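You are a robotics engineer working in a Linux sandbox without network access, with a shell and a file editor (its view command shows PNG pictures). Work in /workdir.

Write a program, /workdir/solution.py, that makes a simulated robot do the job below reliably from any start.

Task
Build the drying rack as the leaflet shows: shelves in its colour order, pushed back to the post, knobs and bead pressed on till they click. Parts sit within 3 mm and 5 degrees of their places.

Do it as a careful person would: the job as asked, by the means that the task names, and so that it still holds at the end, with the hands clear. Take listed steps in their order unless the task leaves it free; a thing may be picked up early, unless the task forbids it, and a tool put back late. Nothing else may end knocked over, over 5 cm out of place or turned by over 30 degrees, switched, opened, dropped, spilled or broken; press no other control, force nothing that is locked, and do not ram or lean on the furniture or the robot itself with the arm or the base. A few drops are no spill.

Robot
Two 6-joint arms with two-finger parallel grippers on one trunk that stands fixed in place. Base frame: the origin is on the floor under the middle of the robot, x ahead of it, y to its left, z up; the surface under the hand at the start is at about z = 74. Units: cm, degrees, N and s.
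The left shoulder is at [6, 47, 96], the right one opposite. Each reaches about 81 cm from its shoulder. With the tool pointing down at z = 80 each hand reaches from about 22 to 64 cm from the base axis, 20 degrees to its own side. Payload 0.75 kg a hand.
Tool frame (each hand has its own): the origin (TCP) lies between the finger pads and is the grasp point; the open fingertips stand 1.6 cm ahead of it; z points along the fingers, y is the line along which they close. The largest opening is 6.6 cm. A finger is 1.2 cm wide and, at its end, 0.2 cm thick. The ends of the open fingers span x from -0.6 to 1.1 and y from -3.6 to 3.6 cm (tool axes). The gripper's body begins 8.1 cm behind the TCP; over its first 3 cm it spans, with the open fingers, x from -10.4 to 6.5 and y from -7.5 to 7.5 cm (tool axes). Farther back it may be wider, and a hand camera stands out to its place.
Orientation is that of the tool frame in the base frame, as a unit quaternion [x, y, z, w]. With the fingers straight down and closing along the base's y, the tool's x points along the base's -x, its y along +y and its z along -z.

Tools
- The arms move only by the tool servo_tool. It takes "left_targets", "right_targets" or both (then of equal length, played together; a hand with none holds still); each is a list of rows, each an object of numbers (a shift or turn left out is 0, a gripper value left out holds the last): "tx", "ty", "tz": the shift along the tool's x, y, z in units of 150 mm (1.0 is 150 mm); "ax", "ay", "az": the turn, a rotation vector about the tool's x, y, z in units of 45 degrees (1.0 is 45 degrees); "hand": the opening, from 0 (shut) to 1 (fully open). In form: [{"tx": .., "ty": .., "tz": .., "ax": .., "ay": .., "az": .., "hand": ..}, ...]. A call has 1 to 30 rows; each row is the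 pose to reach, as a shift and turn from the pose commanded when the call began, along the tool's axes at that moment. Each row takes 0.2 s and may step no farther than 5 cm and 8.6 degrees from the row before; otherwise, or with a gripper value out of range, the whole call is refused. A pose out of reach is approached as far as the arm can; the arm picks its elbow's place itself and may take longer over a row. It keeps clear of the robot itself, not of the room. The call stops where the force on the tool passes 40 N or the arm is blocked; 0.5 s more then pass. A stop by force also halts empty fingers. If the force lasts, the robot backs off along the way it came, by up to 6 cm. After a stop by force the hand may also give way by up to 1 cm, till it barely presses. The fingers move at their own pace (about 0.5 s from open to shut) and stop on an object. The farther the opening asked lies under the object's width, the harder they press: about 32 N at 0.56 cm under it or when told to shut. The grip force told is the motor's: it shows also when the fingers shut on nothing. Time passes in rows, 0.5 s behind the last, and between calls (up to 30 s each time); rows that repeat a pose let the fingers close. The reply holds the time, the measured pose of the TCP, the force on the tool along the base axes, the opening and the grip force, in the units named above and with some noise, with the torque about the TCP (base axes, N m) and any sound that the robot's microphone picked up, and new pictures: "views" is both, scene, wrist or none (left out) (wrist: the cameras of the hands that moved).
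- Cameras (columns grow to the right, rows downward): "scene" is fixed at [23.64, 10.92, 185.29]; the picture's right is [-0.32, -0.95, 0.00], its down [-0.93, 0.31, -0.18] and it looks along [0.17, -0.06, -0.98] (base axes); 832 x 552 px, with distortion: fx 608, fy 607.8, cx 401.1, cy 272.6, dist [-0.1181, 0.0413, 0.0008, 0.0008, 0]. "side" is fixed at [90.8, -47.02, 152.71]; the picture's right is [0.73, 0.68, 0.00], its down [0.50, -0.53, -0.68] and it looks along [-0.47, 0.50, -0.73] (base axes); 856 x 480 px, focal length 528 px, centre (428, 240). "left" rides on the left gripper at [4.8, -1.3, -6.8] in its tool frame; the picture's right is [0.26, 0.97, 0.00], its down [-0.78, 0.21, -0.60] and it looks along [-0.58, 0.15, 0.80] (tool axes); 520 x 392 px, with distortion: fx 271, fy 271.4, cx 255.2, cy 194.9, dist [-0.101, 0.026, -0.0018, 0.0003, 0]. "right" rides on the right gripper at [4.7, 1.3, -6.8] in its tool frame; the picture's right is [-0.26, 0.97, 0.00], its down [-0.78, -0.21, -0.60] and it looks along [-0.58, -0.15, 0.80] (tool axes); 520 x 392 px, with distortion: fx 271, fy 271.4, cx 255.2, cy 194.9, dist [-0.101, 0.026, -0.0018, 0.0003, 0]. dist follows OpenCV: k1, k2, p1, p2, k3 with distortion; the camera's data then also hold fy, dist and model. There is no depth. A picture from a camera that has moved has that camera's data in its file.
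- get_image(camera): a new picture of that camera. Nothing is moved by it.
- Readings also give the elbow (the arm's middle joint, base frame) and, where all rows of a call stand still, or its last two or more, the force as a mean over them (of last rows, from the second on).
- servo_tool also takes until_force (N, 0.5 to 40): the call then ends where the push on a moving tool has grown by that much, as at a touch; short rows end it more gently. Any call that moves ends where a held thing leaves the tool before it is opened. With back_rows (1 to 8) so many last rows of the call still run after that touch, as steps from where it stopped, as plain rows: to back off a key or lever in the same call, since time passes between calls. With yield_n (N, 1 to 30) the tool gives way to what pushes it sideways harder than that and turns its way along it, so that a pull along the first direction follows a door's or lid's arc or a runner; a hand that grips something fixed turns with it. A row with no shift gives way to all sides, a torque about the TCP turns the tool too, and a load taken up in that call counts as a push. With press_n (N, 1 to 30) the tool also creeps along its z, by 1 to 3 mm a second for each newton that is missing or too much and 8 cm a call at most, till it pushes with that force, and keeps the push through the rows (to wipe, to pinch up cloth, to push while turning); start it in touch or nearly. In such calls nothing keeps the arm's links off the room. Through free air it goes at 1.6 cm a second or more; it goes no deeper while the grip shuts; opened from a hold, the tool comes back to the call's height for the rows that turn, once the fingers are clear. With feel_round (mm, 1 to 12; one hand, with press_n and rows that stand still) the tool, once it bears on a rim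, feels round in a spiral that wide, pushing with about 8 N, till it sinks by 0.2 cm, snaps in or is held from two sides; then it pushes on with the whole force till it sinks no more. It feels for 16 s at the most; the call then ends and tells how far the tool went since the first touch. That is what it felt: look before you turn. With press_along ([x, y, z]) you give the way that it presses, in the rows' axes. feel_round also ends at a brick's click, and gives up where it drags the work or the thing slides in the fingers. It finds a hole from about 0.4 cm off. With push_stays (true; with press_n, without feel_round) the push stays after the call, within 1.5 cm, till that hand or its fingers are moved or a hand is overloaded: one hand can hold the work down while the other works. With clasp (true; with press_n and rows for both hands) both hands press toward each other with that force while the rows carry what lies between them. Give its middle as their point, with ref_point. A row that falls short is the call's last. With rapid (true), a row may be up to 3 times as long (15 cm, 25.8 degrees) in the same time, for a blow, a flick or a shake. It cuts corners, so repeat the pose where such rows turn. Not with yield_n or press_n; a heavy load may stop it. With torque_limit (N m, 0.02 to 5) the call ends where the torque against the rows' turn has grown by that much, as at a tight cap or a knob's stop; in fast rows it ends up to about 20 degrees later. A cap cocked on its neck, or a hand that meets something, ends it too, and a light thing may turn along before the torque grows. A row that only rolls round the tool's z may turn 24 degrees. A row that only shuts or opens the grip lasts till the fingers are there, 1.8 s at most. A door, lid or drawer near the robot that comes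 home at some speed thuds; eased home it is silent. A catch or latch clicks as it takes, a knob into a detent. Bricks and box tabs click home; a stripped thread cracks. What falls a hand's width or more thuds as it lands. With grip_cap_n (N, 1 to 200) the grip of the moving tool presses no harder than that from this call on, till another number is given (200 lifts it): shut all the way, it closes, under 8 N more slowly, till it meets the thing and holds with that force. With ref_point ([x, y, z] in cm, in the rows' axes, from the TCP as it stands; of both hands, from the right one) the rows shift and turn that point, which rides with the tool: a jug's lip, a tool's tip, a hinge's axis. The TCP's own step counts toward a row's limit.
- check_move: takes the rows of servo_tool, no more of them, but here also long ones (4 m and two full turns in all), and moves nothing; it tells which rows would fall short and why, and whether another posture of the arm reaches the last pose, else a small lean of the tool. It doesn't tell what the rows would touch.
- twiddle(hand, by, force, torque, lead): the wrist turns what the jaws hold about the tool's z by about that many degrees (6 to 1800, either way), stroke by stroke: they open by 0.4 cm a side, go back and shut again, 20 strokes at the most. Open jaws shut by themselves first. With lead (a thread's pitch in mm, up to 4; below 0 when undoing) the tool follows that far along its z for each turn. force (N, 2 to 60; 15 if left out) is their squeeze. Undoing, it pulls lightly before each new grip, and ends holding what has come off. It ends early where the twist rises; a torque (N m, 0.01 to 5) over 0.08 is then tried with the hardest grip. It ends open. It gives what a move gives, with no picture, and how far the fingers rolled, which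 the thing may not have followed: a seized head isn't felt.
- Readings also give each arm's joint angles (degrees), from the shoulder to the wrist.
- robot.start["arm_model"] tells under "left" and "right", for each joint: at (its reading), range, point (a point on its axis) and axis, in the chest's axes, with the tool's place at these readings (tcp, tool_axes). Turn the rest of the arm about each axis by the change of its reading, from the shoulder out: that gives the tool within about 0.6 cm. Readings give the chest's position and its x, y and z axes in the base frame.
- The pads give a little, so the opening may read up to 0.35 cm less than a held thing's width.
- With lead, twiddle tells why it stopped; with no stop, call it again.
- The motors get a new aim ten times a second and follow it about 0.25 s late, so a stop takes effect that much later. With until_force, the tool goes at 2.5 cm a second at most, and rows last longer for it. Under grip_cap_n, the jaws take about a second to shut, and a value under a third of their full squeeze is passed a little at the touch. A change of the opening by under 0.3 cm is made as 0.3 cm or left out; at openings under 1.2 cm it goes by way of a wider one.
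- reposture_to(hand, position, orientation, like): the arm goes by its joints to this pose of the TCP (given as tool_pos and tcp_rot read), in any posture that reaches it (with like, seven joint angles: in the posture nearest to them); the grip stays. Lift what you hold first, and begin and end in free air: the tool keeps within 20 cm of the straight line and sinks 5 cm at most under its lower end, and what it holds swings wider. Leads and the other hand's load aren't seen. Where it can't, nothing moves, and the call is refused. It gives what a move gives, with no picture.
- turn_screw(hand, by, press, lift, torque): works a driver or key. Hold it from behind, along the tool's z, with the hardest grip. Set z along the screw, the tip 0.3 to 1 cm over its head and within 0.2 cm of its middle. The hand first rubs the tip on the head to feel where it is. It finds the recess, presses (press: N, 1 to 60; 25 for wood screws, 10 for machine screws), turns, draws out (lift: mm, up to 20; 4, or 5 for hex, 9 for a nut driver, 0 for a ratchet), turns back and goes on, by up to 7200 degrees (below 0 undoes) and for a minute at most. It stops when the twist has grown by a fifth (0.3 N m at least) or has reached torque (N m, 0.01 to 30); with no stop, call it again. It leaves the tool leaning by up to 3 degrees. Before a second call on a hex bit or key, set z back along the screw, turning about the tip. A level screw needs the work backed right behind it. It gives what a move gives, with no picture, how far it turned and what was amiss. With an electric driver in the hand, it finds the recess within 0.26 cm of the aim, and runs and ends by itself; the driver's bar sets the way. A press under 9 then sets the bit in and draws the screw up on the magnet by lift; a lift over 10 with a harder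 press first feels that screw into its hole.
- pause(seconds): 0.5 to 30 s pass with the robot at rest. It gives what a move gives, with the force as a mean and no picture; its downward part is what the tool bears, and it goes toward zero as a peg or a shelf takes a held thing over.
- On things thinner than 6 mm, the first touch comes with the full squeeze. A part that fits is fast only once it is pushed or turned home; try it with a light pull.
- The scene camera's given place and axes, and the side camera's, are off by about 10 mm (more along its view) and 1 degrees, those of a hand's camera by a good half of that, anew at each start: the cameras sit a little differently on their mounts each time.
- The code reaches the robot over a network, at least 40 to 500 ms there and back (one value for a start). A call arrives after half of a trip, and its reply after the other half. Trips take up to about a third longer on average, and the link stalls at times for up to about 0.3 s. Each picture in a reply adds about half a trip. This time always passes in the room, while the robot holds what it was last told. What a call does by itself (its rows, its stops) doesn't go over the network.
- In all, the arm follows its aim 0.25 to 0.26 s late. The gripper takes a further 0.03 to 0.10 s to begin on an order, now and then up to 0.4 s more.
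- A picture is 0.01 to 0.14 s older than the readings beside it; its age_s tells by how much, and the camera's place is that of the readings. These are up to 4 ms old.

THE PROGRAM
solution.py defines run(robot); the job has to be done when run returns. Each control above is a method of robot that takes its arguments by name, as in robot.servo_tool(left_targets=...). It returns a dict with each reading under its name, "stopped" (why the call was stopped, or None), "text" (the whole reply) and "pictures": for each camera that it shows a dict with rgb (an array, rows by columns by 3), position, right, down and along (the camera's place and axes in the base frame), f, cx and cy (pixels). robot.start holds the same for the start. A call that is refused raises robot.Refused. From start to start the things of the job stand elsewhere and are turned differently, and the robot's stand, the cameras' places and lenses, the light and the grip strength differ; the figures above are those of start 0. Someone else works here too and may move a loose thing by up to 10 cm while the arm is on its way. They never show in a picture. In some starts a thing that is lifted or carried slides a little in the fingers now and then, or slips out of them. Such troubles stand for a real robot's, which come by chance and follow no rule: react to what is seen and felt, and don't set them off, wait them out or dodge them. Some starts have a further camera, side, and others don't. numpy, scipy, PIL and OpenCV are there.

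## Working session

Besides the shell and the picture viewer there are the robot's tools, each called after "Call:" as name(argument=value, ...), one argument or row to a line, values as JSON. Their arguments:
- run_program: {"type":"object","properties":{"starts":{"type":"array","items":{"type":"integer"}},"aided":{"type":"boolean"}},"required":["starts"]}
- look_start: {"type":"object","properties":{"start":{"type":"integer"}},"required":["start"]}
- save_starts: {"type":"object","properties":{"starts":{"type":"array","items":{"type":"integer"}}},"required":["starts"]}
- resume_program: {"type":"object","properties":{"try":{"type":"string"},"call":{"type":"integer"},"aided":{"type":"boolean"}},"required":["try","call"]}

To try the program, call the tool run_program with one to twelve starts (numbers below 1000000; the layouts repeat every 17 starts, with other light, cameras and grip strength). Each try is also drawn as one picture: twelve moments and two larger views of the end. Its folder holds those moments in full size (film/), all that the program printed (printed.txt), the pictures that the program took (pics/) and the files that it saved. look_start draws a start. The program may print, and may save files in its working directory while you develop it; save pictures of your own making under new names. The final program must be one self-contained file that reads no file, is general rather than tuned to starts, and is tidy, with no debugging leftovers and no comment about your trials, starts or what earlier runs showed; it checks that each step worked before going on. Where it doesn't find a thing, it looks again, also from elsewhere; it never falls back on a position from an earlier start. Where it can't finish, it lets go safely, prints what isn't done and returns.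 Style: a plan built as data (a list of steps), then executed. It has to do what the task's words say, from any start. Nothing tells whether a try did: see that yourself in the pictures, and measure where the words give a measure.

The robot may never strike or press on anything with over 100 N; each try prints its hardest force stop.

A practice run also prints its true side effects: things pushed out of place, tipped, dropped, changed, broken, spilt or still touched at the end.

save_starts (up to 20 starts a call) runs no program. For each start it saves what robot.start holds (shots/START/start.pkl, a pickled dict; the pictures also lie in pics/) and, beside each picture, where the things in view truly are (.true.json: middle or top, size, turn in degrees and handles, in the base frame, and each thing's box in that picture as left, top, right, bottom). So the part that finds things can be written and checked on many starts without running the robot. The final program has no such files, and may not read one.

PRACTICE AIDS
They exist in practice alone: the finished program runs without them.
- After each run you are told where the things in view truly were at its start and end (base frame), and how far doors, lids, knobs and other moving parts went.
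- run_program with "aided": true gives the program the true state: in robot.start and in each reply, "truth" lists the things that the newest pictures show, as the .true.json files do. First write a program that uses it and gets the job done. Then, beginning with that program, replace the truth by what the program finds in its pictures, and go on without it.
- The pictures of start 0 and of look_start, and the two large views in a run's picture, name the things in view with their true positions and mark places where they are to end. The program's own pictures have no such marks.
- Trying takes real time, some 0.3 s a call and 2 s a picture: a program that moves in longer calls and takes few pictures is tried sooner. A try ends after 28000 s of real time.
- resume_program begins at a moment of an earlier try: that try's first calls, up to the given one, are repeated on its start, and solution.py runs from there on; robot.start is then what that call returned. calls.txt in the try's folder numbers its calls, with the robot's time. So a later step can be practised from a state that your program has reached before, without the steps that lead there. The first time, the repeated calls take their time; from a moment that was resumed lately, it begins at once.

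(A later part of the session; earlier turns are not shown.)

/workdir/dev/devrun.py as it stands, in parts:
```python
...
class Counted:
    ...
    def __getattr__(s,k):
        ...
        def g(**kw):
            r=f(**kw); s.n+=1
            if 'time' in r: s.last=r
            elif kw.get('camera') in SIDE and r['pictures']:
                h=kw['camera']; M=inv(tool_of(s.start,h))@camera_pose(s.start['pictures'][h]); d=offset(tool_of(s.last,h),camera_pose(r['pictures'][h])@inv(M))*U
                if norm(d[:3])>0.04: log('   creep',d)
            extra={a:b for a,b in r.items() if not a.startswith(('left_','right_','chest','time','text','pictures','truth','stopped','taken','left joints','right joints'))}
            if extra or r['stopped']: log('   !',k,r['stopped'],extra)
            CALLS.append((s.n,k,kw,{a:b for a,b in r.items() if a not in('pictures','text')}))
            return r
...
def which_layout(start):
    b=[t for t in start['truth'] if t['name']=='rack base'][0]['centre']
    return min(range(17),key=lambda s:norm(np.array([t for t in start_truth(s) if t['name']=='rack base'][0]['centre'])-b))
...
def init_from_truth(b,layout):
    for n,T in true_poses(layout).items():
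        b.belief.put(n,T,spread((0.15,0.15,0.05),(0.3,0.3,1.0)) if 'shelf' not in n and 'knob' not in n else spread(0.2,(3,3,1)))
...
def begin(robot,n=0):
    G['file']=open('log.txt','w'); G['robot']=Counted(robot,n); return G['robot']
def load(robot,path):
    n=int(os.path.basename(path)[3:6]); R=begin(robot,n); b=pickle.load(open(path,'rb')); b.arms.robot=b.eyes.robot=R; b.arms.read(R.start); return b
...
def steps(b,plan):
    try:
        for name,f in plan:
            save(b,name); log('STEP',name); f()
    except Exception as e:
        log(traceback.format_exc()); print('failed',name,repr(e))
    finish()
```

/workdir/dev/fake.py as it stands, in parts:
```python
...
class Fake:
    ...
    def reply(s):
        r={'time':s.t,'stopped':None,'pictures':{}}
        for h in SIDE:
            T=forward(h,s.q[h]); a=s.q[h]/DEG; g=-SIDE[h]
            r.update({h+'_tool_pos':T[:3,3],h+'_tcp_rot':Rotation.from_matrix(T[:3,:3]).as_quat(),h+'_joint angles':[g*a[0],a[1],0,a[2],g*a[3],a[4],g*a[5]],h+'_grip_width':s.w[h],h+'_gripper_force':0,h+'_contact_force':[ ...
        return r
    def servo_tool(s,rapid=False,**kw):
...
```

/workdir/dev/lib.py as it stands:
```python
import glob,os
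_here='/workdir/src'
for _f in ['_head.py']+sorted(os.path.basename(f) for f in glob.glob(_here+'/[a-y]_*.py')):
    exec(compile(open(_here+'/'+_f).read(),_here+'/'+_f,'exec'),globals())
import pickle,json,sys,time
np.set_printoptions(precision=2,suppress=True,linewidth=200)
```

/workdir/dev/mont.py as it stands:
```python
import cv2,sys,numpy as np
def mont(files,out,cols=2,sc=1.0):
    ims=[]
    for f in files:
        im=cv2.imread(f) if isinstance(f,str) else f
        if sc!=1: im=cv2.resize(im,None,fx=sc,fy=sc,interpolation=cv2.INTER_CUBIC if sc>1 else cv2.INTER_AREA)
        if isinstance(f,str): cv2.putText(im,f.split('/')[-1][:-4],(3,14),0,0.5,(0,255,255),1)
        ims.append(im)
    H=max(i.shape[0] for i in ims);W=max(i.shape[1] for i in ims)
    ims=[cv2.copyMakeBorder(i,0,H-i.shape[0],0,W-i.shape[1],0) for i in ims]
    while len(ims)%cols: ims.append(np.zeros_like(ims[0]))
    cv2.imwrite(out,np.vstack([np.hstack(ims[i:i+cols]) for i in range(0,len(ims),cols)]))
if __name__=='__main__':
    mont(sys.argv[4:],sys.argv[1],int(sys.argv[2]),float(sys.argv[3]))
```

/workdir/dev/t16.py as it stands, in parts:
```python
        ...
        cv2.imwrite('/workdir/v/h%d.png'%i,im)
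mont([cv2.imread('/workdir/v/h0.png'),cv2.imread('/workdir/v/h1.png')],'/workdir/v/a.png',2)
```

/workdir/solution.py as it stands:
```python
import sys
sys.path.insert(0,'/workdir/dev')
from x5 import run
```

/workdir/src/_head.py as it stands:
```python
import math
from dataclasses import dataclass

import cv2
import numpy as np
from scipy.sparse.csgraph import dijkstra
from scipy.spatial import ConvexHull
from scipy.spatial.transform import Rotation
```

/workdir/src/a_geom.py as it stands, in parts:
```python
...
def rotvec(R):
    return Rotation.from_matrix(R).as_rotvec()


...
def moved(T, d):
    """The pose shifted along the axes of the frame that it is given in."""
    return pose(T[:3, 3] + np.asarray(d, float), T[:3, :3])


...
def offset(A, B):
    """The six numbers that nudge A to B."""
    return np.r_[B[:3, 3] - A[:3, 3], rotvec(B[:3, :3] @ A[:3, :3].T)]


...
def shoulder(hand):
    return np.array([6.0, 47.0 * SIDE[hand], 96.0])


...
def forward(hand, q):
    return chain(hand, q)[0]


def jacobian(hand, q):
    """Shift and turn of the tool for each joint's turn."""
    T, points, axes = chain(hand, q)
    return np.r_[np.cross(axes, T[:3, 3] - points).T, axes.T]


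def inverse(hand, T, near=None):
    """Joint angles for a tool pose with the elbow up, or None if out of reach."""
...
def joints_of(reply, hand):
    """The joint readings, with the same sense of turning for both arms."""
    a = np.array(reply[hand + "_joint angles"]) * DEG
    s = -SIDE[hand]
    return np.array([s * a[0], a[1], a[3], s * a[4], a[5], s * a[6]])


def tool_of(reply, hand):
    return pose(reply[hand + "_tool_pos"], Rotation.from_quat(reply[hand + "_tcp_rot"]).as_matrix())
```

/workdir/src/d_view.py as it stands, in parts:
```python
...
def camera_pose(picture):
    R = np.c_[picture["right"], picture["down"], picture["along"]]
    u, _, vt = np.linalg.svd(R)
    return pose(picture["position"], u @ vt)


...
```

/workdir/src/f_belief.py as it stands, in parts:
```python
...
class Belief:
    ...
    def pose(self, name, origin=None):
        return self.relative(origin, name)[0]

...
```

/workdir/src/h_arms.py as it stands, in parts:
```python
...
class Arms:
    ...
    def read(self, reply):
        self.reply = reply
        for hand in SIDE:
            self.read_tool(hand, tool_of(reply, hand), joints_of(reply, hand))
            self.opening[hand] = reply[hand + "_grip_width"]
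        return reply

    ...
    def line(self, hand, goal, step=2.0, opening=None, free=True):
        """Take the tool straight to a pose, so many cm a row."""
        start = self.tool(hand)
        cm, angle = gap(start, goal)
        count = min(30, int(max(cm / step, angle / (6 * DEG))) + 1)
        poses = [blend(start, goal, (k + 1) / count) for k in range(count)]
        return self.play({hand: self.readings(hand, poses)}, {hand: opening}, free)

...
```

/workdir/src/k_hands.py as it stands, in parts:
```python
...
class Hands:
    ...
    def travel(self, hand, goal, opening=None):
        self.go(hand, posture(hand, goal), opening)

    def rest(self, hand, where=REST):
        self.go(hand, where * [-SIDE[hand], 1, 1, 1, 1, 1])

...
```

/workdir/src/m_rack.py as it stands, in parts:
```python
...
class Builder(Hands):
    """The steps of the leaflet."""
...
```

```bash
cd /workdir/dev; cat > t17.py <<'E'
from lib import *
def track(run,lo,hi,hand,show=True):
    C=pickle.load(open(f'/workdir/runs/{run}/calls.pkl','rb')); cmd=None; out=[]
    layout=int(run.split('start')[1]); st=pickle.load(open(f'/workdir/shots/{layout%17}/start.pkl','rb'))
    cmd=tool_of(st,hand); q=inverse(hand,cmd,joints_of(st,hand)); qc=q
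    for n,k,kw,r in C:
        if k!='servo_tool': continue
        rows=kw.get(hand+'_targets'); qn=inverse(hand,tool_of(r,hand),joints_of(r,hand))
        if rows:
            row=rows[-1]; new=cmd@pose(np.array([row.get(a,0) for a in('tx','ty','tz')])*15,rot(np.array([row.get(a,0) for a in('ax','ay','az')])*45*DEG))
            qcn=inverse(hand,new,qn)
            out.append((n,len(rows),qcn-qc,qn-q,qcn-qn,r,qn))
            if lo<=n<=hi and show: print(n,len(rows),'dc',(qcn-qc)/DEG,'dq',(qn-q)/DEG,'lead',(qcn-qn)/DEG,'F',r[hand+'_contact_force'])
            cmd,qc=new,qcn
        q=qn
    return out
if __name__=='__main__': track(sys.argv[1],int(sys.argv[2]),int(sys.argv[3]),sys.argv[4])
E
python t17.py 008_start15 62 103 right; echo; python t17.py 008_start0 10 17 left
```

```text
62 14 dc [-60.27 -34.62  14.84  49.6   26.5   -9.97] dq [-60.05 -36.92  15.75  50.49  26.   -10.54] lead [-0.11  0.55 -0.53 -0.42  0.13  0.28] F [-6.2, 0.4, -2.5]
64 2 dc [ 0.31  1.93  1.28 -1.35 -2.73  1.03] dq [-0.14  1.9   0.47 -0.25 -2.47 -0.  ] lead [ 0.34  0.58  0.29 -1.52 -0.13  1.32] F [0.7, 0.5, 3.2]
65 2 dc [ 0.22  2.41  0.7  -1.13 -2.92  0.93] dq [ 0.15  2.45  0.53 -1.2  -2.58  1.05] lead [ 0.41  0.53  0.46 -1.45 -0.46  1.2 ] F [1.2, 0.6, 3.9]
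66 1 dc [ 0.09  0.48  0.23 -0.1  -0.84  0.07] dq [ 0.17  0.61  0.07 -0.25 -0.55  0.33] lead [ 0.32  0.41  0.61 -1.3  -0.75  0.94] F [0.5, 1.1, 3.6]
67 2 dc [-0.43  2.    0.55  0.97 -2.72 -0.83] dq [-0.11  1.96  0.65  0.76 -2.88 -0.58] lead [ 0.    0.44  0.52 -1.09 -0.59  0.69] F [0.7, -0.1, 3.2]
68 1 dc [ 0.41 -1.48  0.05 -1.17 -0.02  0.88] dq [ 0.06  0.03  0.33 -0.81 -0.55  0.31] lead [ 0.36 -1.07  0.23 -1.45 -0.06  1.26] F [8.0, 0.3, 0.7]
69 1 dc [ 0.03 -0.08 -1.07  0.73  0.76  0.02] dq [ 0.1   0.03 -0.21  0.43  0.5   0.65] lead [ 0.28 -1.18 -0.63 -1.14  0.2   0.63] F [-1.3, 0.5, -3.8]
70 1 dc [ 0.  0.  0.  0.  0. -0.] dq [ 0.14  0.02 -0.25 -0.37  0.14  0.23] lead [ 0.14 -1.2  -0.38 -0.78  0.06  0.4 ] F [0.5, -0.1, -1.0]
71 3 dc [ 0.08 -2.   -3.73 -0.01  5.69 -0.28] dq [ 0.02 -1.75 -3.38  0.03  5.49 -0.06] lead [ 0.21 -1.45 -0.74 -0.82  0.26  0.17] F [0.4, -0.2, -6.4]
74 16 dc [ 48.28  36.   -51.7  -15.18  26.2   51.2 ] dq [ 48.38  34.64 -52.56 -15.7   26.75  50.76] lead [ 0.1  -0.08  0.15 -0.28 -0.32  0.6 ] F [-9.1, -11.2, -4.8]
75 1 dc [-0.53 -2.34  2.77  1.35 -2.54  0.56] dq [-0.12  0.12  1.89  0.64 -1.99  0.98] lead [-0.31 -2.54  1.04  0.42 -0.87  0.18] F [10.1, 12.0, 0.7]
78 1 dc [-0.11  0.1   0.69  0.13 -0.71 -0.79] dq [-0.21 -0.27  0.44  0.29 -0.39 -0.53] lead [-0.21 -2.16  1.29  0.26 -1.18 -0.08] F [8.2, 11.9, 2.6]
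79 1 dc [-0.02 -0.5   0.57  0.06 -0.74  0.68] dq [-0.14 -0.47  0.84  0.22 -0.9   0.13] lead [-0.08 -2.2   1.03  0.1  -1.02  0.47] F [6.2, 7.7, 1.0]
80 1 dc [ 0.36 -0.06 -1.14 -0.6   0.73 -0.62] dq [ 0.1  -0.02  0.02 -0.22 -0.12  0.05] lead [ 0.17 -2.24 -0.13 -0.28 -0.16 -0.2 ] F [-0.8, -0.5, -5.3]
81 1 dc [ 0.01 -0.03 -0.15  0.54  0.12 -0.08] dq [ 0.19  0.09 -0.25 -0.06  0.25 -0.21] lead [-0.02 -2.35 -0.03  0.32 -0.3  -0.07] F [1.8, -0.2, -5.4]
82 1 dc [-0.36 -0.06 -0.    0.08 -0.79  0.65] dq [-0.23 -0.36 -0.07  0.33 -1.04  0.27] lead [-0.14 -2.04  0.03  0.06 -0.05  0.32] F [8.5, 11.1, 0.3]
83 1 dc [ 0.28  2.16  1.16 -0.57  1.06 -0.66] dq [ 0.04  0.14  0.44 -0.36  1.37 -0.37] lead [ 0.11 -0.02  0.75 -0.14 -0.36  0.02] F [-1.9, -3.2, 0.2]
84 3 dc [ 0.    0.31  1.54  0.37 -2.58  1.21] dq [ 0.24 -0.17  0.8  -0.22 -2.26  0.6 ] lead [-0.13  0.46  1.49  0.45 -0.68  0.64] F [4.4, 7.9, 15.1]
85 2 dc [-0.26 -2.47 -3.64  0.25  3.31 -1.41] dq [-0.24  0.16 -2.15  0.54  3.07 -0.74] lead [-0.15 -2.17  0.01  0.15 -0.44 -0.03] F [-2.4, -1.9, -5.0]
88 1 dc [ 0.32 -0.16  2.08 -0.66 -1.62  0.75] dq [-0.02 -0.1   1.45 -0.16 -1.47  0.42] lead [ 0.19 -2.23  0.64 -0.35 -0.59  0.29] F [9.6, 11.9, 0.3]
89 1 dc [ 0.03  0.02  0.22 -0.08 -0.38 -0.45] dq [ 0.16 -0.18  0.49 -0.43 -0.57  0.02] lead [ 0.06 -2.03  0.37  0.   -0.41 -0.18] F [4.7, 5.5, -1.7]
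90 1 dc [-0.3   2.18 -1.16  0.57  0.53 -0.04] dq [-0.19  0.1  -0.4   0.51  0.24 -0.37] lead [-0.05  0.05 -0.4   0.06 -0.12  0.15] F [-6.2, -8.8, -3.9]
91 1 dc [ 0.3   0.04 -0.02 -0.52 -0.42  0.62] dq [ 0.13 -0.05  0.01 -0.38 -0.27  0.35] lead [ 0.13  0.14 -0.43 -0.08 -0.28  0.41] F [-7.1, -9.6, -3.4]
92 1 dc [-0.25  0.05 -0.01  0.46  0.48 -0.5 ] dq [-0.    0.01 -0.02  0.18 -0.   -0.04] lead [-0.12  0.18 -0.42  0.2   0.21 -0.06] F [-4.1, -3.7, -1.7]
93 1 dc [-0.01  0.05 -0.01 -0.38  0.11  0.  ] dq [ 0.01 -0.04 -0.09 -0.03  0.38 -0.06] lead [-0.14  0.27 -0.33 -0.16 -0.06  0.01] F [-9.1, -11.0, -3.5]
94 4 dc [-0.01  0.32  2.73 -0.17 -2.39  1.07] dq [ 0.01 -0.28  1.7  -0.66 -2.31  0.94] lead [-0.16  0.87  0.7   0.33 -0.14  0.13] F [0.9, 4.4, 13.7]
95 2 dc [-0.   -2.51 -3.57  0.62  3.27 -1.36] dq [-0.05  0.51 -2.26  0.84  3.01 -1.05] lead [-0.12 -2.15 -0.61  0.1   0.12 -0.18] F [-0.1, -0.2, -6.0]
98 1 dc [ 0.34  0.06  1.47 -0.71 -0.96  0.73] dq [ 0.16  0.02  0.25 -0.35 -0.41  0.33] lead [ 0.05 -2.12  0.6  -0.26 -0.43  0.22] F [9.7, 12.1, 0.3]
99 1 dc [-0.27 -0.02  0.41 -0.06 -0.45 -0.43] dq [-0.01 -0.12  0.47 -0.23 -0.49  0.05] lead [-0.21 -2.02  0.54 -0.09 -0.39 -0.25] F [6.6, 9.8, -0.8]
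100 3 dc [-0.03  2.46  1.7  -0.13 -1.9   1.01] dq [-0.07  0.12  2.03 -0.12 -2.19  0.49] lead [-0.16  0.32  0.2  -0.1  -0.11  0.27] F [1.3, 3.2, 1.8]
101 1 dc [-0.    0.02 -0.8   0.36  0.25  0.06] dq [-0.    0.18 -0.28  0.02  0.28  0.17] lead [-0.16  0.16 -0.32  0.24 -0.13  0.16] F [-8.7, -10.6, -4.2]
102 1 dc [ 0.    0.12  1.51 -0.44 -1.06  0.21] dq [ 0.03  0.04  0.89 -0.13 -1.04  0.24] lead [-0.19  0.24  0.3  -0.07 -0.15  0.13] F [1.5, 0.6, 2.0]
103 3 dc [ 0.    0.76  0.52  0.62  0.6  -0.47] dq [-0.15  0.04  0.14  0.11  0.51 -0.23] lead [-0.03  0.96  0.69  0.44 -0.06 -0.11] F [-4.8, -7.3, 4.2]

10 10 dc [ -18.62   73.03  -62.24   -0.03   -4.21 -116.42] dq [ -19.07   71.96  -61.57    0.35   -3.19 -117.01] lead [ 0.19  0.64 -0.25 -0.16 -1.02 -0.09] F [-9.5, 11.3, 1.0]
12 2 dc [ 0.12  1.64 -0.7   0.19 -1.22  1.55] dq [ 0.01  2.62 -2.37  0.2  -0.67  1.17] lead [ 0.29 -0.33  1.41 -0.17 -1.57  0.29] F [-11.1, 12.4, 0.4]
13 2 dc [ 0.07  1.01  2.17 -0.49 -2.66 -1.32] dq [ 0.21  0.89  1.66 -0.51 -2.91 -0.75] lead [ 0.16 -0.21  1.92 -0.16 -1.33 -0.28] F [3.4, -3.3, 2.5]
14 1 dc [-0.17  0.25  0.79  0.49 -0.49 -0.06] dq [-0.01 -0.06  1.76  0.32 -1.39 -0.1 ] lead [-0.01  0.1   0.95  0.01 -0.43 -0.24] F [2.7, -2.0, 2.2]
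15 1 dc [-0.06  0.07 -1.25  0.01  1.79 -0.  ] dq [ 0.03  0.17 -0.41  0.06  1.39 -0.09] lead [-0.1   0.01  0.11 -0.04 -0.04 -0.16] F [-11.1, 12.0, 0.9]
16 2 dc [-0.07  1.52 -0.13 -0.26 -3.14  0.6 ] dq [-0.08  1.13 -0.58 -0.04 -2.4  -0.  ] lead [-0.09  0.4   0.56 -0.25 -0.78  0.44] F [-0.7, 0.8, 8.5]
17 3 dc [-0.01 -5.47 -1.66  0.25  7.52  0.06] dq [ 0.08 -2.5  -1.54  0.14  6.77  0.55] lead [-0.17 -2.57  0.44 -0.14 -0.04 -0.05] F [-0.3, 2.6, -4.0]
```

```bash
cd /workdir/dev; cat > t18.py <<'E'
from lib import *
U=np.array([1,1,1,57.3,57.3,57.3])
run='008_start15'; C=pickle.load(open(f'/workdir/runs/{run}/calls.pkl','rb'))
for n,k,kw,r in C:
    if 73<=n<=84 and k=='servo_tool': print(n,r['left_tool_pos'],r['left_tcp_rot'],r['left_joint angles'],'|',r['right_tool_pos'],r['right_tcp_rot'],r['right_joint angles'])
print(sorted(os.listdir(f'/workdir/runs/{run}/pics'))[:14])
st=pickle.load(open('/workdir/shots/15/start.pkl','rb'))
for h in SIDE:
    M=inv(tool_of(st,h))@camera_pose(st['pictures'][h]); print(h,M[:3,3],rotvec(M[:3,:3])/DEG)
E
python t18.py; cat /workdir/runs/008_start15/calls.txt | sed -n 74,80p | cut -c1-200; cat /workdir/runs/008_start15/pics/*left.json | head -c 900
```

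```text
73 [37.74, 1.72, 86.56] [0.762, 0.546, 0.151, 0.313] [62.5, 29.0, 0.0, 97.0, -51.0, 27.9, -5.7] | [48.89, -44.35, 97.08] [-0.005, 0.984, -0.002, 0.181] [4.3, 3.1, 0.0, 106.1, -2.1, 50.1, 4.7]
74 [37.75, 1.73, 86.48] [0.762, 0.546, 0.151, 0.313] [62.5, 29.1, 0.0, 97.1, -51.0, 27.9, -5.7] | [45.43, -5.11, 96.78] [0.005, 0.983, -0.007, 0.185] [52.7, 37.8, 0.0, 53.5, -17.8, 76.8, 55.5]
75 [37.75, 1.73, 86.48] [0.762, 0.546, 0.151, 0.313] [62.5, 29.1, 0.0, 97.1, -51.0, 27.9, -5.7] | [45.33, -5.02, 95.61] [0.01, 0.984, -0.002, 0.18] [52.5, 37.8, 0.0, 55.6, -17.2, 74.7, 56.4]
78 [37.75, 1.73, 86.48] [0.762, 0.546, 0.151, 0.313] [62.5, 29.1, 0.0, 97.1, -51.0, 27.9, -5.7] | [45.39, -5.12, 95.62] [0.007, 0.984, 0.0, 0.179] [52.3, 37.6, 0.0, 55.9, -16.8, 74.3, 55.8]
79 [37.75, 1.73, 86.48] [0.762, 0.546, 0.151, 0.313] [62.5, 29.1, 0.0, 97.1, -51.0, 27.9, -5.7] | [45.42, -5.15, 95.63] [0.008, 0.984, 0.005, 0.18] [52.2, 37.2, 0.0, 56.6, -16.7, 73.5, 56.1]
80 [37.75, 1.73, 86.48] [0.762, 0.546, 0.151, 0.313] [62.5, 29.1, 0.0, 97.1, -51.0, 27.9, -5.7] | [45.42, -5.09, 95.67] [0.007, 0.983, 0.005, 0.182] [52.3, 37.2, 0.0, 56.5, -16.8, 73.6, 55.9]
81 [37.75, 1.73, 86.48] [0.762, 0.546, 0.151, 0.313] [62.5, 29.1, 0.0, 97.1, -51.0, 27.9, -5.7] | [45.3, -4.97, 95.72] [0.004, 0.983, 0.004, 0.182] [52.5, 37.2, 0.0, 56.5, -16.9, 73.6, 55.9]
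82 [37.75, 1.73, 86.48] [0.762, 0.546, 0.151, 0.313] [62.5, 29.1, 0.0, 97.1, -51.0, 27.9, -5.7] | [45.59, -4.75, 96.17] [0.008, 0.982, 0.016, 0.187] [52.3, 36.9, 0.0, 56.2, -16.6, 72.8, 56.3]
83 [37.75, 1.73, 86.48] [0.762, 0.546, 0.151, 0.313] [62.5, 29.1, 0.0, 97.1, -51.0, 27.9, -5.7] | [45.31, -5.31, 95.7] [0.005, 0.984, 0.0, 0.18] [52.3, 37.0, 0.0, 56.9, -17.0, 73.9, 55.7]
84 [37.75, 1.73, 86.48] [0.762, 0.546, 0.151, 0.313] [62.5, 29.1, 0.0, 97.1, -51.0, 27.8, -5.7] | [45.43, -4.77, 95.58] [0.004, 0.982, 0.012, 0.189] [52.5, 36.8, 0.0, 57.8, -17.3, 71.6, 56.5]
['000_left.json', '000_left.png', '000_right.json', '000_right.png', '000_scene.json', '000_scene.png', '000_side.json', '000_side.png', '003_scene.json', '003_scene.png', '005_left.json', '005_left.png', '009_right.json', '009_right.png']
left [ 4.75 -1.26 -6.74] [-31.02 -23.98  72.54]
right [ 4.78  1.19 -6.79] [-25.38 -33.36 100.82]
74 90.9 s servo_tool
75 91.8 s servo_tool
76 91.8 s get_image
77 92.5 s get_image
78 93.7 s servo_tool
79 94.5 s servo_tool
80 95.3 s servo_tool
{"position": [28.76, 10.32, 108.59], "right": [-0.2521, 0.9676, 0.011], "down": [0.7822, 0.1972, 0.5909], "along": [0.5697, 0.1576, -0.8066], "f": 271.0, "cx": 255.2, "cy": 194.9, "fy": 271.4, "dist": [-0.101, 0.026, -0.0018, 0.0003, 0], "model": "radial", "age_s": 0.028}{"position": [36.36, 7.22, 95.22], "right": [0.3493, 0.8944, -0.2795], "down": [0.7059, -0.055, 0.7062], "along": [0.6163, -0.4439, -0.6506], "f": 271.0, "cx": 255.2, "cy": 194.9, "fy": 271.4, "dist": [-0.101, 0.026, -0.0018, 0.0003, 0], "model": "radial", "age_s": 0.032}{"position": [42.19, 37.26, 105.18], "right": [-0.2346, 0.97, -0.0642], "down": [0.6614, 0.2076, 0.7207], "along": [0.7125, 0.1266, -0.6903], "f": 271.0, "cx": 255.2, "cy": 194.9, "fy": 271.4, "dist": [-0.101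, 0.026, -0.0018, 0.0003, 0], "model": "radial", "age_s": 0.017}{"position": [43.04, 37.33, 102.61], "right": [-0.2422, 0.9686, -0.0554], "down": [0
```

```bash
cd /workdir/dev; cat > x6.py <<'E'
from devrun import *
def run(robot):
    R=begin(robot); b=Builder(R); init_from_truth(b,which_layout(robot.start)); rng=np.random.default_rng(0); D=[]
    A=b.arms
    def lean(h,p,t):
        out=math.atan2(*(np.array(p)-shoulder(h))[1::-1]); return pose(p,rot(EZ*out)@rot(EY*(180-t)*DEG))
    def raw(cmds,new,n=1):
        kw={}
        for h in new:
            rows=[]
            for k in range(n):
                S=inv(forward(h,cmds[h]))@forward(h,cmds[h]+(new[h]-cmds[h])*(k+1)/n); rows.append(dict(zip(("tx","ty","tz","ax","ay","az"),map(float,np.r_[S[:3,3]/15,rotvec(S[:3,:3])/(45*DEG)]))))
            kw[h+'_targets']=rows
        return A.read(R.servo_tool(**kw))
    def rec(tag,cmds):
        D.append((tag,A.reply['time'],{h:(cmds[h].copy(),b.belief.joints[h].copy(),A.reply[h+'_contact_force'],A.reply[h+'_moment']) for h in SIDE}))
    def free():
        b.travel('right',lean('right',(45,-12,96),20)); b.travel('left',lean('left',(33,8,84),0))
        A.read(R.pause(seconds=1))
        cmds={h:b.belief.joints[h]+A.lead[h].now for h in SIDE}; home={h:cmds[h].copy() for h in SIDE}; way={h:np.ones(6) for h in SIDE}
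        for i in range(36):
            new={}
            for h in SIDE:
                w=np.where(rng.random(6)<0.55,way[h],-np.sign(cmds[h]-home[h]+1e-9)); mv=rng.random(6)<0.75; w=np.where(mv,w,way[h])
                new[h]=cmds[h]+mv*w*rng.uniform(0.05,0.7,6)*DEG+(w-way[h])*PLAY*rng.uniform(0.7,1.1,6); way[h]=w
            raw(cmds,new); cmds=new; rec('step',cmds)
            for k in range(2): A.read(R.pause(seconds=0.5)); rec('pause',cmds)
        for h in SIDE: A.lead[h].now=cmds[h]-b.belief.joints[h]
    def press():
        b.rest('right'); h='left'; T=lean(h,(30,1,77.5),10); b.travel(h,moved(T,EZ*4),0.0); A.line(h,T); A.read(R.pause(seconds=1))
        cmds={k:b.belief.joints[k]+A.lead[k].now for k in SIDE}; C=forward(h,cmds[h])
        for d in [(0,0,-z) for z in np.arange(0.5,5.6,0.5)]+[(x,0,-5.5) for x in(0.4,0.8,0,-0.4,-0.8,0)]+[(0,y,-5.5) for y in(0.4,0.8,0,-0.4,-0.8,0)]+[(0,0,-z) for z in np.arange(5,-0.1,-0.7)]:
            new={h:inverse(h,moved(C,d),cmds[h])}; raw(cmds,new); cmds.update(new); A.read(R.pause(seconds=0.7)); rec('press',cmds)
    steps(b,[('free',free),('press',press)]); pickle.dump(D,open('D.pkl','wb'))
E
sed -i 's/x5/x6/' ../solution.py
```

```text
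(no output)
```

Call:
run_program(
  starts=[15],
  aided=true,
)

```text
start 15: the program ran to its end; ended at 187 s after 177 calls; force stops 1, the hardest at 47 N; side effects: none; picture: runs/009_start15/film.png
truly, at the start (base frame, cm): rack base middle [49.6, -3.4, 75.0], turned -90.0 degrees; side panel middle [49.0, 38.1, 85.4], turned -90.0 degrees; side panel middle [49.0, -44.1, 85.4], turned 90.0 degrees; stop post middle [45.5, 14.5, 82.1], turned -90.0 degrees; yoke middle [51.8, -30.0, 76.0], turned -90.0 degrees; handle rod middle [52.1, 22.9, 76.1], turned 0.0 degrees; slatted shelf middle [32.2, 18.7, 75.5], turned -90.0 degrees; slatted shelf middle [32.2, -39.3, 75.5], turned -90.0 degrees; slatted shelf middle [31.0, 40.8, 75.5], turned 169.0 degrees; slatted shelf middle [32.2, -24.7, 75.5], turned -90.0 degrees; end bead middle [45.1, -20.5, 75.7], turned -180.0 degrees; shelf knob middle [46.1, 18.3, 75.5], turned 0.0 degrees; shelf knob middle [34.8, -13.0, 74.9], turned -35.0 degrees; shelf knob middle [58.1, 26.2, 74.9], turned 79.0 degrees; shelf knob middle [45.0, -36.0, 75.5], turned 90.0 degrees; rack board middle [39.0, 26.0, 75.1], turned -90.0 degrees
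truly, at the end (base frame, cm): rack base middle [49.6, -3.4, 75.0], turned -90.0 degrees; side panel middle [49.0, 38.1, 85.4], turned -90.0 degrees; side panel middle [49.0, -44.1, 85.4], turned 90.0 degrees; stop post middle [45.5, 14.5, 82.1], turned -90.0 degrees; yoke middle [51.8, -30.0, 76.0], turned -90.0 degrees; handle rod middle [52.1, 22.9, 76.1], turned 0.0 degrees; slatted shelf middle [32.2, 18.7, 75.5], turned -90.0 degrees; slatted shelf middle [32.2, -39.3, 75.5], turned -90.0 degrees; slatted shelf middle [31.0, 40.8, 75.5], turned 169.0 degrees; slatted shelf middle [32.2, -24.7, 75.5], turned -90.0 degrees; end bead middle [45.1, -20.5, 75.7], turned -180.0 degrees; shelf knob middle [46.1, 18.3, 75.5], turned 0.0 degrees; shelf knob middle [34.8, -13.0, 74.9], turned -35.0 degrees; shelf knob middle [58.1, 26.2, 74.9], turned 79.0 degrees; shelf knob middle [45.0, -36.0, 75.5], turned 90.0 degrees; rack board middle [39.0, 26.0, 75.1], turned -90.0 degrees
```

```bash
cd /workdir/dev; cat ../runs/009_start15/log.txt | cut -c1-250; cat > t19.py <<'E'
from lib import *
D=pickle.load(open('/workdir/runs/009_start15/D.pkl','rb'))
import matplotlib; matplotlib.use('Agg'); import matplotlib.pyplot as plt
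fig,ax=plt.subplots(6,2,figsize=(15,11))
for k,h in enumerate(('right','left')):
    F=[d for d in D if d[0]!='press']; c=np.array([d[2][h][0] for d in F])/DEG; q=np.array([d[2][h][1] for d in F])/DEG
    print(h,q[0],'creep1',(q[1::3]-q[0::3]).std(0),'creep2',(q[2::3]-q[1::3]).std(0))
    for j in range(6): ax[j,k].plot(c[:,j]-c[0,j],'r-',lw=.7,drawstyle='steps-mid'); ax[j,k].plot(q[:,j]-c[0,j],'b.-',lw=.5,ms=3); ax[j,k].grid()
plt.tight_layout(); plt.savefig('/workdir/v/a.png',dpi=90)
for d in D:
    if d[0]=='press':
        c,q,F,M=d[2]['left']; tau=jacobian('left',q).T@np.r_[F,np.array(M)*100]/100
        print(forward('left',c)[:3,3],forward('left',q)[:3,3],'lead',(c-q)/DEG,'tau',tau,F)
E
python t19.py
```

```text
   0    0.0 STEP free
 111  115.1 STEP press
 130  136.7    ! servo_tool stopped in row 1 (left hand): the force on the tool passed its limit at 47 N (the readings are from after the stop); the commanded pose is now the measured one {'stops so far': '1, the hardest at 47 N'}
 131  138.0    ! pause None {'stops so far': '1, the hardest at 47 N'}
 132  138.8    ! servo_tool None {'stops so far': '1, the hardest at 47 N'}
 133  140.1    ! pause None {'stops so far': '1, the hardest at 47 N'}
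 134  140.9    ! servo_tool None {'stops so far': '1, the hardest at 47 N'}
 135  142.2    ! pause None {'stops so far': '1, the hardest at 47 N'}
 136  143.0    ! servo_tool None {'stops so far': '1, the hardest at 47 N'}
 137  144.3    ! pause None {'stops so far': '1, the hardest at 47 N'}
 138  145.1    ! servo_tool None {'stops so far': '1, the hardest at 47 N'}
 139  146.4    ! pause None {'stops so far': '1, the hardest at 47 N'}
 140  147.2    ! servo_tool None {'stops so far': '1, the hardest at 47 N'}
 141  148.6    ! pause None {'stops so far': '1, the hardest at 47 N'}
 142  149.4    ! servo_tool None {'stops so far': '1, the hardest at 47 N'}
 143  150.7    ! pause None {'stops so far': '1, the hardest at 47 N'}
 144  151.5    ! servo_tool None {'stops so far': '1, the hardest at 47 N'}
 145  152.8    ! pause None {'stops so far': '1, the hardest at 47 N'}
 146  153.6    ! servo_tool None {'stops so far': '1, the hardest at 47 N'}
 147  154.9    ! pause None {'stops so far': '1, the hardest at 47 N'}
 148  155.7    ! servo_tool None {'stops so far': '1, the hardest at 47 N'}
 149  157.0    ! pause None {'stops so far': '1, the hardest at 47 N'}
 150  157.8    ! servo_tool None {'stops so far': '1, the hardest at 47 N'}
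 151  159.1    ! pause None {'stops so far': '1, the hardest at 47 N'}
 152  159.9    ! servo_tool None {'stops so far': '1, the hardest at 47 N'}
 153  161.2    ! pause None {'stops so far': '1, the hardest at 47 N'}
 154  162.0    ! servo_tool None {'stops so far': '1, the hardest at 47 N'}
 155  163.3    ! pause None {'stops so far': '1, the hardest at 47 N'}
 156  164.2    ! servo_tool None {'stops so far': '1, the hardest at 47 N'}
 157  165.5    ! pause None {'stops so far': '1, the hardest at 47 N'}
 158  166.3    ! servo_tool None {'stops so far': '1, the hardest at 47 N'}
 159  167.6    ! pause None {'stops so far': '1, the hardest at 47 N'}
 160  168.4    ! servo_tool None {'stops so far': '1, the hardest at 47 N'}
 161  169.7    ! pause None {'stops so far': '1, the hardest at 47 N'}
 162  170.5    ! servo_tool None {'stops so far': '1, the hardest at 47 N'}
 163  171.8    ! pause None {'stops so far': '1, the hardest at 47 N'}
 164  172.6    ! servo_tool None {'stops so far': '1, the hardest at 47 N'}
 165  173.9    ! pause None {'stops so far': '1, the hardest at 47 N'}
 166  174.8    ! servo_tool None {'stops so far': '1, the hardest at 47 N'}
 167  176.1    ! pause None {'stops so far': '1, the hardest at 47 N'}
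 168  176.9    ! servo_tool None {'stops so far': '1, the hardest at 47 N'}
 169  178.2    ! pause None {'stops so far': '1, the hardest at 47 N'}
 170  179.0    ! servo_tool None {'stops so far': '1, the hardest at 47 N'}
 171  180.3    ! pause None {'stops so far': '1, the hardest at 47 N'}
 172  181.1    ! servo_tool None {'stops so far': '1, the hardest at 47 N'}
 173  182.4    ! pause None {'stops so far': '1, the hardest at 47 N'}
 174  183.2    ! servo_tool None {'stops so far': '1, the hardest at 47 N'}
 175  184.5    ! pause None {'stops so far': '1, the hardest at 47 N'}
 176  185.3    ! servo_tool None {'stops so far': '1, the hardest at 47 N'}
 177  186.6    ! pause None {'stops so far': '1, the hardest at 47 N'}Traceback (most recent call last):
  File "/workdir/dev/t19.py", line 3, in <module>
    import matplotlib; matplotlib.use('Agg'); import matplotlib.pyplot as plt
    ^^^^^^^^^^^^^^^^^
ModuleNotFoundError: No module named 'matplotlib'
```

```bash
cd /workdir/dev; sed -i "s/'stopped','taken',/'stopped','taken','stops so',/" devrun.py; cat > t19.py <<'E'
from lib import *
D=pickle.load(open('/workdir/runs/009_start15/D.pkl','rb'))
im=np.full((6*170,1500,3),255,np.uint8)
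for k,h in enumerate(('right','left')):
    F=[d for d in D if d[0]!='press']; c=np.array([d[2][h][0] for d in F])/DEG; q=np.array([d[2][h][1] for d in F])/DEG
    print(h,q[0],'creep1',(q[1::3]-q[0::3]).std(0),'creep2',(q[2::3]-q[1::3]).std(0))
    for j in range(6):
        m=(c[:,j].max()+c[:,j].min())/2; s=75/(c[:,j].max()-m); X=(np.arange(len(c))*6.8+k*750+8); f=lambda v:(j*170+85-(v-m)*s)
        for g in range(-4,5):
            if abs(g*s)<80: cv2.line(im,(k*750,int(f(m+g))),(k*750+745,int(f(m+g))),(210,210,210),1)
        cv2.polylines(im,[np.c_[X,f(c[:,j])].astype(np.int32)],False,(0,0,255),1); cv2.polylines(im,[np.c_[X,f(q[:,j])].astype(np.int32)],False,(255,0,0),1)
        for x,y in list(zip(X,f(q[:,j])))[::3]: cv2.circle(im,(int(x),int(y)),2,(255,0,0),-1)
cv2.imwrite('/workdir/v/a.png',im)
for d in [d for d in D if d[0]=='press'][:9]:
        c,q,F,M=d[2]['left']; tau=jacobian('left',q).T@np.r_[F,np.array(M)*100]/100
        print(forward('left',c)[:3,3],forward('left',q)[:3,3],'lead',(c-q)/DEG,'tau',tau,F)
E
python t19.py
```

```text
right [41.5  22.26 81.9  -0.67 55.68 -0.72] creep1 [0.04 0.06 0.11 0.12 0.13 0.11] creep2 [0.   0.   0.01 0.   0.   0.  ]
left [-56.23  32.3   87.18   0.2   61.39  -0.53] creep1 [0.03 0.05 0.09 0.07 0.1  0.08] creep2 [0.   0.02 0.03 0.01 0.04 0.01]
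[29.59  1.11 76.1 ] [29.91  0.84 76.99] lead [-0.15  0.91  0.16 -0.08 -0.06 -0.15] tau [-0.34 -1.51 -1.06 -0.04 -0.16  0.02] [0.0, -1.4, 2.8]
[29.59  1.11 75.6 ] [29.9   0.82 76.54] lead [-0.13  0.96  0.17 -0.09 -0.13 -0.12] tau [-0.08 -1.34 -1.03  0.03 -0.18  0.03] [0.6, -1.4, 2.4]
[29.59  1.11 75.1 ] [29.91  0.84 76.05] lead [-0.15  1.01  0.1  -0.09 -0.11 -0.14] tau [ 0.17 -1.47 -1.13  0.12 -0.25  0.06] [1.1, -1.2, 2.5]
[29.59  1.11 74.6 ] [29.92  0.84 75.74] lead [-0.12  1.22  0.14 -0.26 -0.41  0.11] tau [ 1.02 -4.82 -2.47  0.25 -0.12 -0.  ] [1.9, 0.6, 9.7]
[29.59  1.11 74.1 ] [29.93  0.84 75.73] lead [-0.17  1.85  0.02 -0.1  -0.87 -0.05] tau [ 0.37 -5.92 -1.19  0.04  1.11 -0.04] [-2.3, 5.8, 14.6]
[29.59  1.11 73.6 ] [29.94  0.83 75.73] lead [-0.17  2.46 -0.01 -0.11 -1.44 -0.04] tau [ 0.27 -8.97 -1.    0.03  2.23 -0.02] [-5.2, 11.1, 23.3]
[29.59  1.11 73.1 ] [29.95  0.82 75.72] lead [-0.18  3.06 -0.07 -0.11 -1.99 -0.04] tau [  0.69 -10.9   -0.1    0.21   3.5    0.04] [-7.4, 17.3, 30.0]
[29.59  1.11 72.6 ] [30.08  0.88 75.76] lead [-0.3   3.83 -0.36 -0.25 -2.27 -0.17] tau [ 0.17 -0.08 -0.36  0.1  -0.12  0.04] [1.0, -1.1, -0.1]
[29.59  1.11 72.1 ] [30.18  0.7  75.81] lead [-0.29  4.46 -0.4  -0.31 -2.35 -0.17] tau [ 0.5  -0.63 -0.15  0.19  0.19  0.06] [0.8, 0.8, 1.7]
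```

View /workdir/v/a.png

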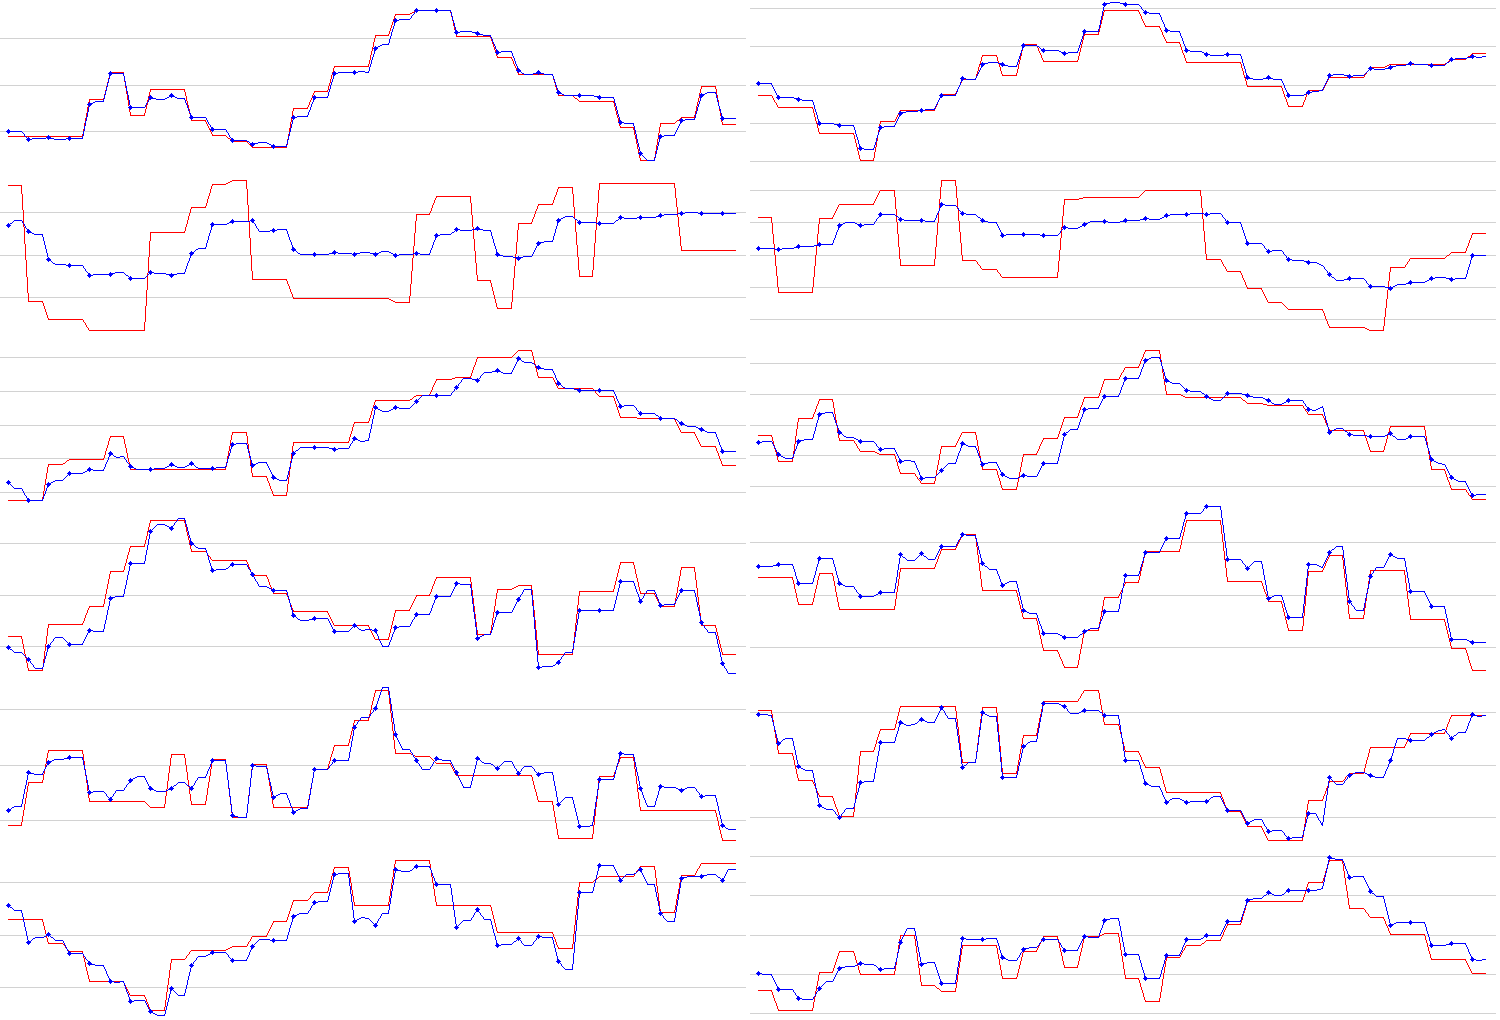

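```bash
cd /workdir/dev; cat > t20.py <<'E'
from lib import *
D=pickle.load(open('/workdir/runs/009_start15/D.pkl','rb'))
for k,h in enumerate(('right','left')):
    F=[d for d in D if d[0]!='press']; c=np.array([d[2][h][0] for d in F])/DEG; q=np.array([d[2][h][1] for d in F])/DEG
    dc=np.diff(c[::3],axis=0); cr=(q[1::3]-q[0::3])[1:]
    W=np.linalg.lstsq(dc,cr,rcond=None)[0]; print(h,'creep',cr.std(0),'res',(cr-dc@W).std(0)); print(np.corrcoef(cr.T))
    X=np.array([offset(forward(h,a*DEG),forward(h,b*DEG))*[1,1,1,57.3,57.3,57.3] for a,b in zip(q[0::3],q[1::3])]); print('cart',X.std(0))
C=pickle.load(open('/workdir/runs/009_start15/calls.pkl','rb'))
for n,k,kw,r in C[9:27]: print(n,k[:5],r['right_tool_pos'],r['right_tcp_rot'],r['right_joint angles'],r['right_contact_force'],r['chest position'])
E
python t20.py
```

```text
right creep [0.04 0.06 0.1  0.12 0.13 0.11] res [0.03 0.05 0.1  0.11 0.12 0.11]
[[ 1.   -0.11 -0.02 -0.82  0.27  0.72]
 [-0.11  1.   -0.66  0.19  0.33 -0.08]
 [-0.02 -0.66  1.    0.02 -0.61 -0.03]
 [-0.82  0.19  0.02  1.   -0.24 -0.87]
 [ 0.27  0.33 -0.61 -0.24  1.    0.28]
 [ 0.72 -0.08 -0.03 -0.87  0.28  1.  ]]
cart [0.04 0.03 0.05 0.11 0.1  0.06]
left creep [0.03 0.05 0.09 0.07 0.1  0.08] res [0.02 0.05 0.07 0.06 0.1  0.07]
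[[ 1.   -0.06  0.15 -0.72  0.09  0.58]
 [-0.06  1.   -0.59 -0.2   0.66  0.03]
 [ 0.15 -0.59  1.    0.08 -0.86  0.06]
 [-0.72 -0.2   0.08  1.   -0.21 -0.54]
 [ 0.09  0.66 -0.86 -0.21  1.    0.09]
 [ 0.58  0.03  0.06 -0.54  0.09  1.  ]]
cart [0.02 0.03 0.04 0.07 0.08 0.06]
10 servo [45.62, -12.36, 96.08] [-0.36, 0.916, 0.055, 0.166] [41.3, 21.6, 0.0, 81.7, -0.6, 56.7, -1.4] [7.0, 7.0, 0.4] [-0.01, 0.02, 95.99]
11 pause [45.55, -12.4, 96.1] [-0.36, 0.916, 0.056, 0.165] [41.4, 21.4, 0.0, 81.8, -0.5, 56.8, -1.4] [8.0, 7.2, 0.0] [-0.01, 0.02, 95.99]
12 pause [45.55, -12.4, 96.1] [-0.36, 0.916, 0.056, 0.165] [41.4, 21.4, 0.0, 81.8, -0.5, 56.8, -1.4] [7.9, 7.6, 0.4] [-0.01, 0.02, 95.99]
13 servo [45.49, -12.48, 95.99] [-0.363, 0.916, 0.054, 0.164] [41.4, 21.4, 0.0, 82.0, -0.5, 56.8, -1.7] [8.2, 7.1, 0.5] [-0.01, 0.02, 95.99]
14 pause [45.49, -12.48, 95.99] [-0.363, 0.916, 0.054, 0.164] [41.4, 21.4, 0.0, 82.0, -0.5, 56.8, -1.7] [7.5, 6.8, 0.1] [-0.01, 0.02, 95.99]
15 pause [45.49, -12.48, 95.99] [-0.363, 0.916, 0.054, 0.164] [41.4, 21.4, 0.0, 82.0, -0.5, 56.8, -1.7] [7.7, 7.0, 0.5] [-0.01, 0.02, 95.99]
16 servo [45.11, -11.82, 96.21] [-0.369, 0.912, 0.059, 0.169] [42.1, 21.2, 0.0, 82.1, -0.3, 56.1, -1.9] [6.2, 5.3, -0.5] [-0.01, 0.02, 95.99]
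17 pause [45.08, -11.77, 96.21] [-0.37, 0.912, 0.059, 0.169] [42.2, 21.2, 0.0, 82.1, -0.3, 56.1, -1.9] [5.3, 5.0, -1.3] [-0.01, 0.02, 95.99]
18 pause [45.08, -11.77, 96.21] [-0.37, 0.912, 0.059, 0.169] [42.2, 21.2, 0.0, 82.1, -0.3, 56.1, -1.9] [5.2, 4.8, -0.7] [-0.01, 0.02, 95.99]
19 servo [44.45, -11.36, 95.9] [-0.375, 0.91, 0.063, 0.164] [42.7, 21.2, 0.0, 82.6, 0.3, 56.0, -2.2] [7.2, 6.3, -0.2] [-0.01, 0.02, 95.99]
20 pause [44.44, -11.35, 95.9] [-0.375, 0.91, 0.063, 0.163] [42.7, 21.2, 0.0, 82.6, 0.4, 56.0, -2.2] [7.7, 6.5, -0.1] [-0.01, 0.02, 95.99]
21 pause [44.43, -11.35, 95.9] [-0.375, 0.91, 0.063, 0.163] [42.7, 21.2, 0.0, 82.6, 0.4, 56.0, -2.2] [7.6, 6.1, 0.1] [-0.01, 0.02, 95.99]
22 servo [44.82, -11.66, 96.2] [-0.37, 0.912, 0.067, 0.164] [42.0, 21.1, 0.0, 82.2, 0.9, 56.3, -2.6] [-1.1, -0.7, -4.0] [-0.01, 0.02, 95.99]
23 pause [44.83, -11.65, 96.23] [-0.37, 0.912, 0.067, 0.164] [42.0, 21.1, 0.0, 82.2, 0.9, 56.3, -2.6] [-0.8, -0.7, -4.2] [-0.01, 0.02, 95.99]
24 pause [44.83, -11.65, 96.23] [-0.37, 0.912, 0.067, 0.164] [42.0, 21.1, 0.0, 82.2, 0.9, 56.3, -2.6] [-0.5, -1.1, -4.1] [-0.01, 0.02, 95.99]
25 servo [44.63, -11.32, 96.15] [-0.371, 0.911, 0.072, 0.163] [42.2, 21.2, 0.0, 82.2, 1.6, 56.2, -2.8] [-4.0, -2.6, 1.1] [-0.01, 0.02, 95.99]
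26 pause [44.62, -11.31, 96.15] [-0.371, 0.911, 0.073, 0.163] [42.2, 21.2, 0.0, 82.2, 1.6, 56.2, -2.8] [-3.3, -3.9, 0.7] [-0.01, 0.02, 95.99]
27 pause [44.62, -11.31, 96.15] [-0.371, 0.911, 0.073, 0.163] [42.2, 21.2, 0.0, 82.2, 1.6, 56.2, -2.8] [-2.5, -2.4, 0.9] [-0.01, 0.02, 95.99]
```

```bash
cd /workdir/runs/008_start15; ls pics | tr '\n' ' ' | head -c 1500; python - <<'E'
import cv2,sys
sys.path.insert(0,'/workdir/dev')
from mont import mont
import glob
a=cv2.imread('ov/037_right.jpg'); b=cv2.imread('ov/106_left.jpg')
mont([a,b],'/workdir/v/a.png',2,0.75)
E
```

```text
000_left.json 000_left.png 000_right.json 000_right.png 000_scene.json 000_scene.png 000_side.json 000_side.png 003_scene.json 003_scene.png 005_left.json 005_left.png 009_right.json 009_right.png 013_right.json 013_right.png 027_right.json 027_right.png 030_left.json 030_left.png 039_left.json 039_left.png 045_right.json 045_right.png 046_left.json 046_left.png 056_right.json 056_right.png 057_left.json 057_left.png 072_right.json 072_right.png 075_right.json 075_right.png 085_right.json 085_right.png 090_left.json 090_left.png 091_right.json 091_right.png 102_left.json 102_left.png 103_right.json 103_right.png 113_left.json 113_left.png 114_right.json 114_right.png 125_left.json 125_left.png 
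```

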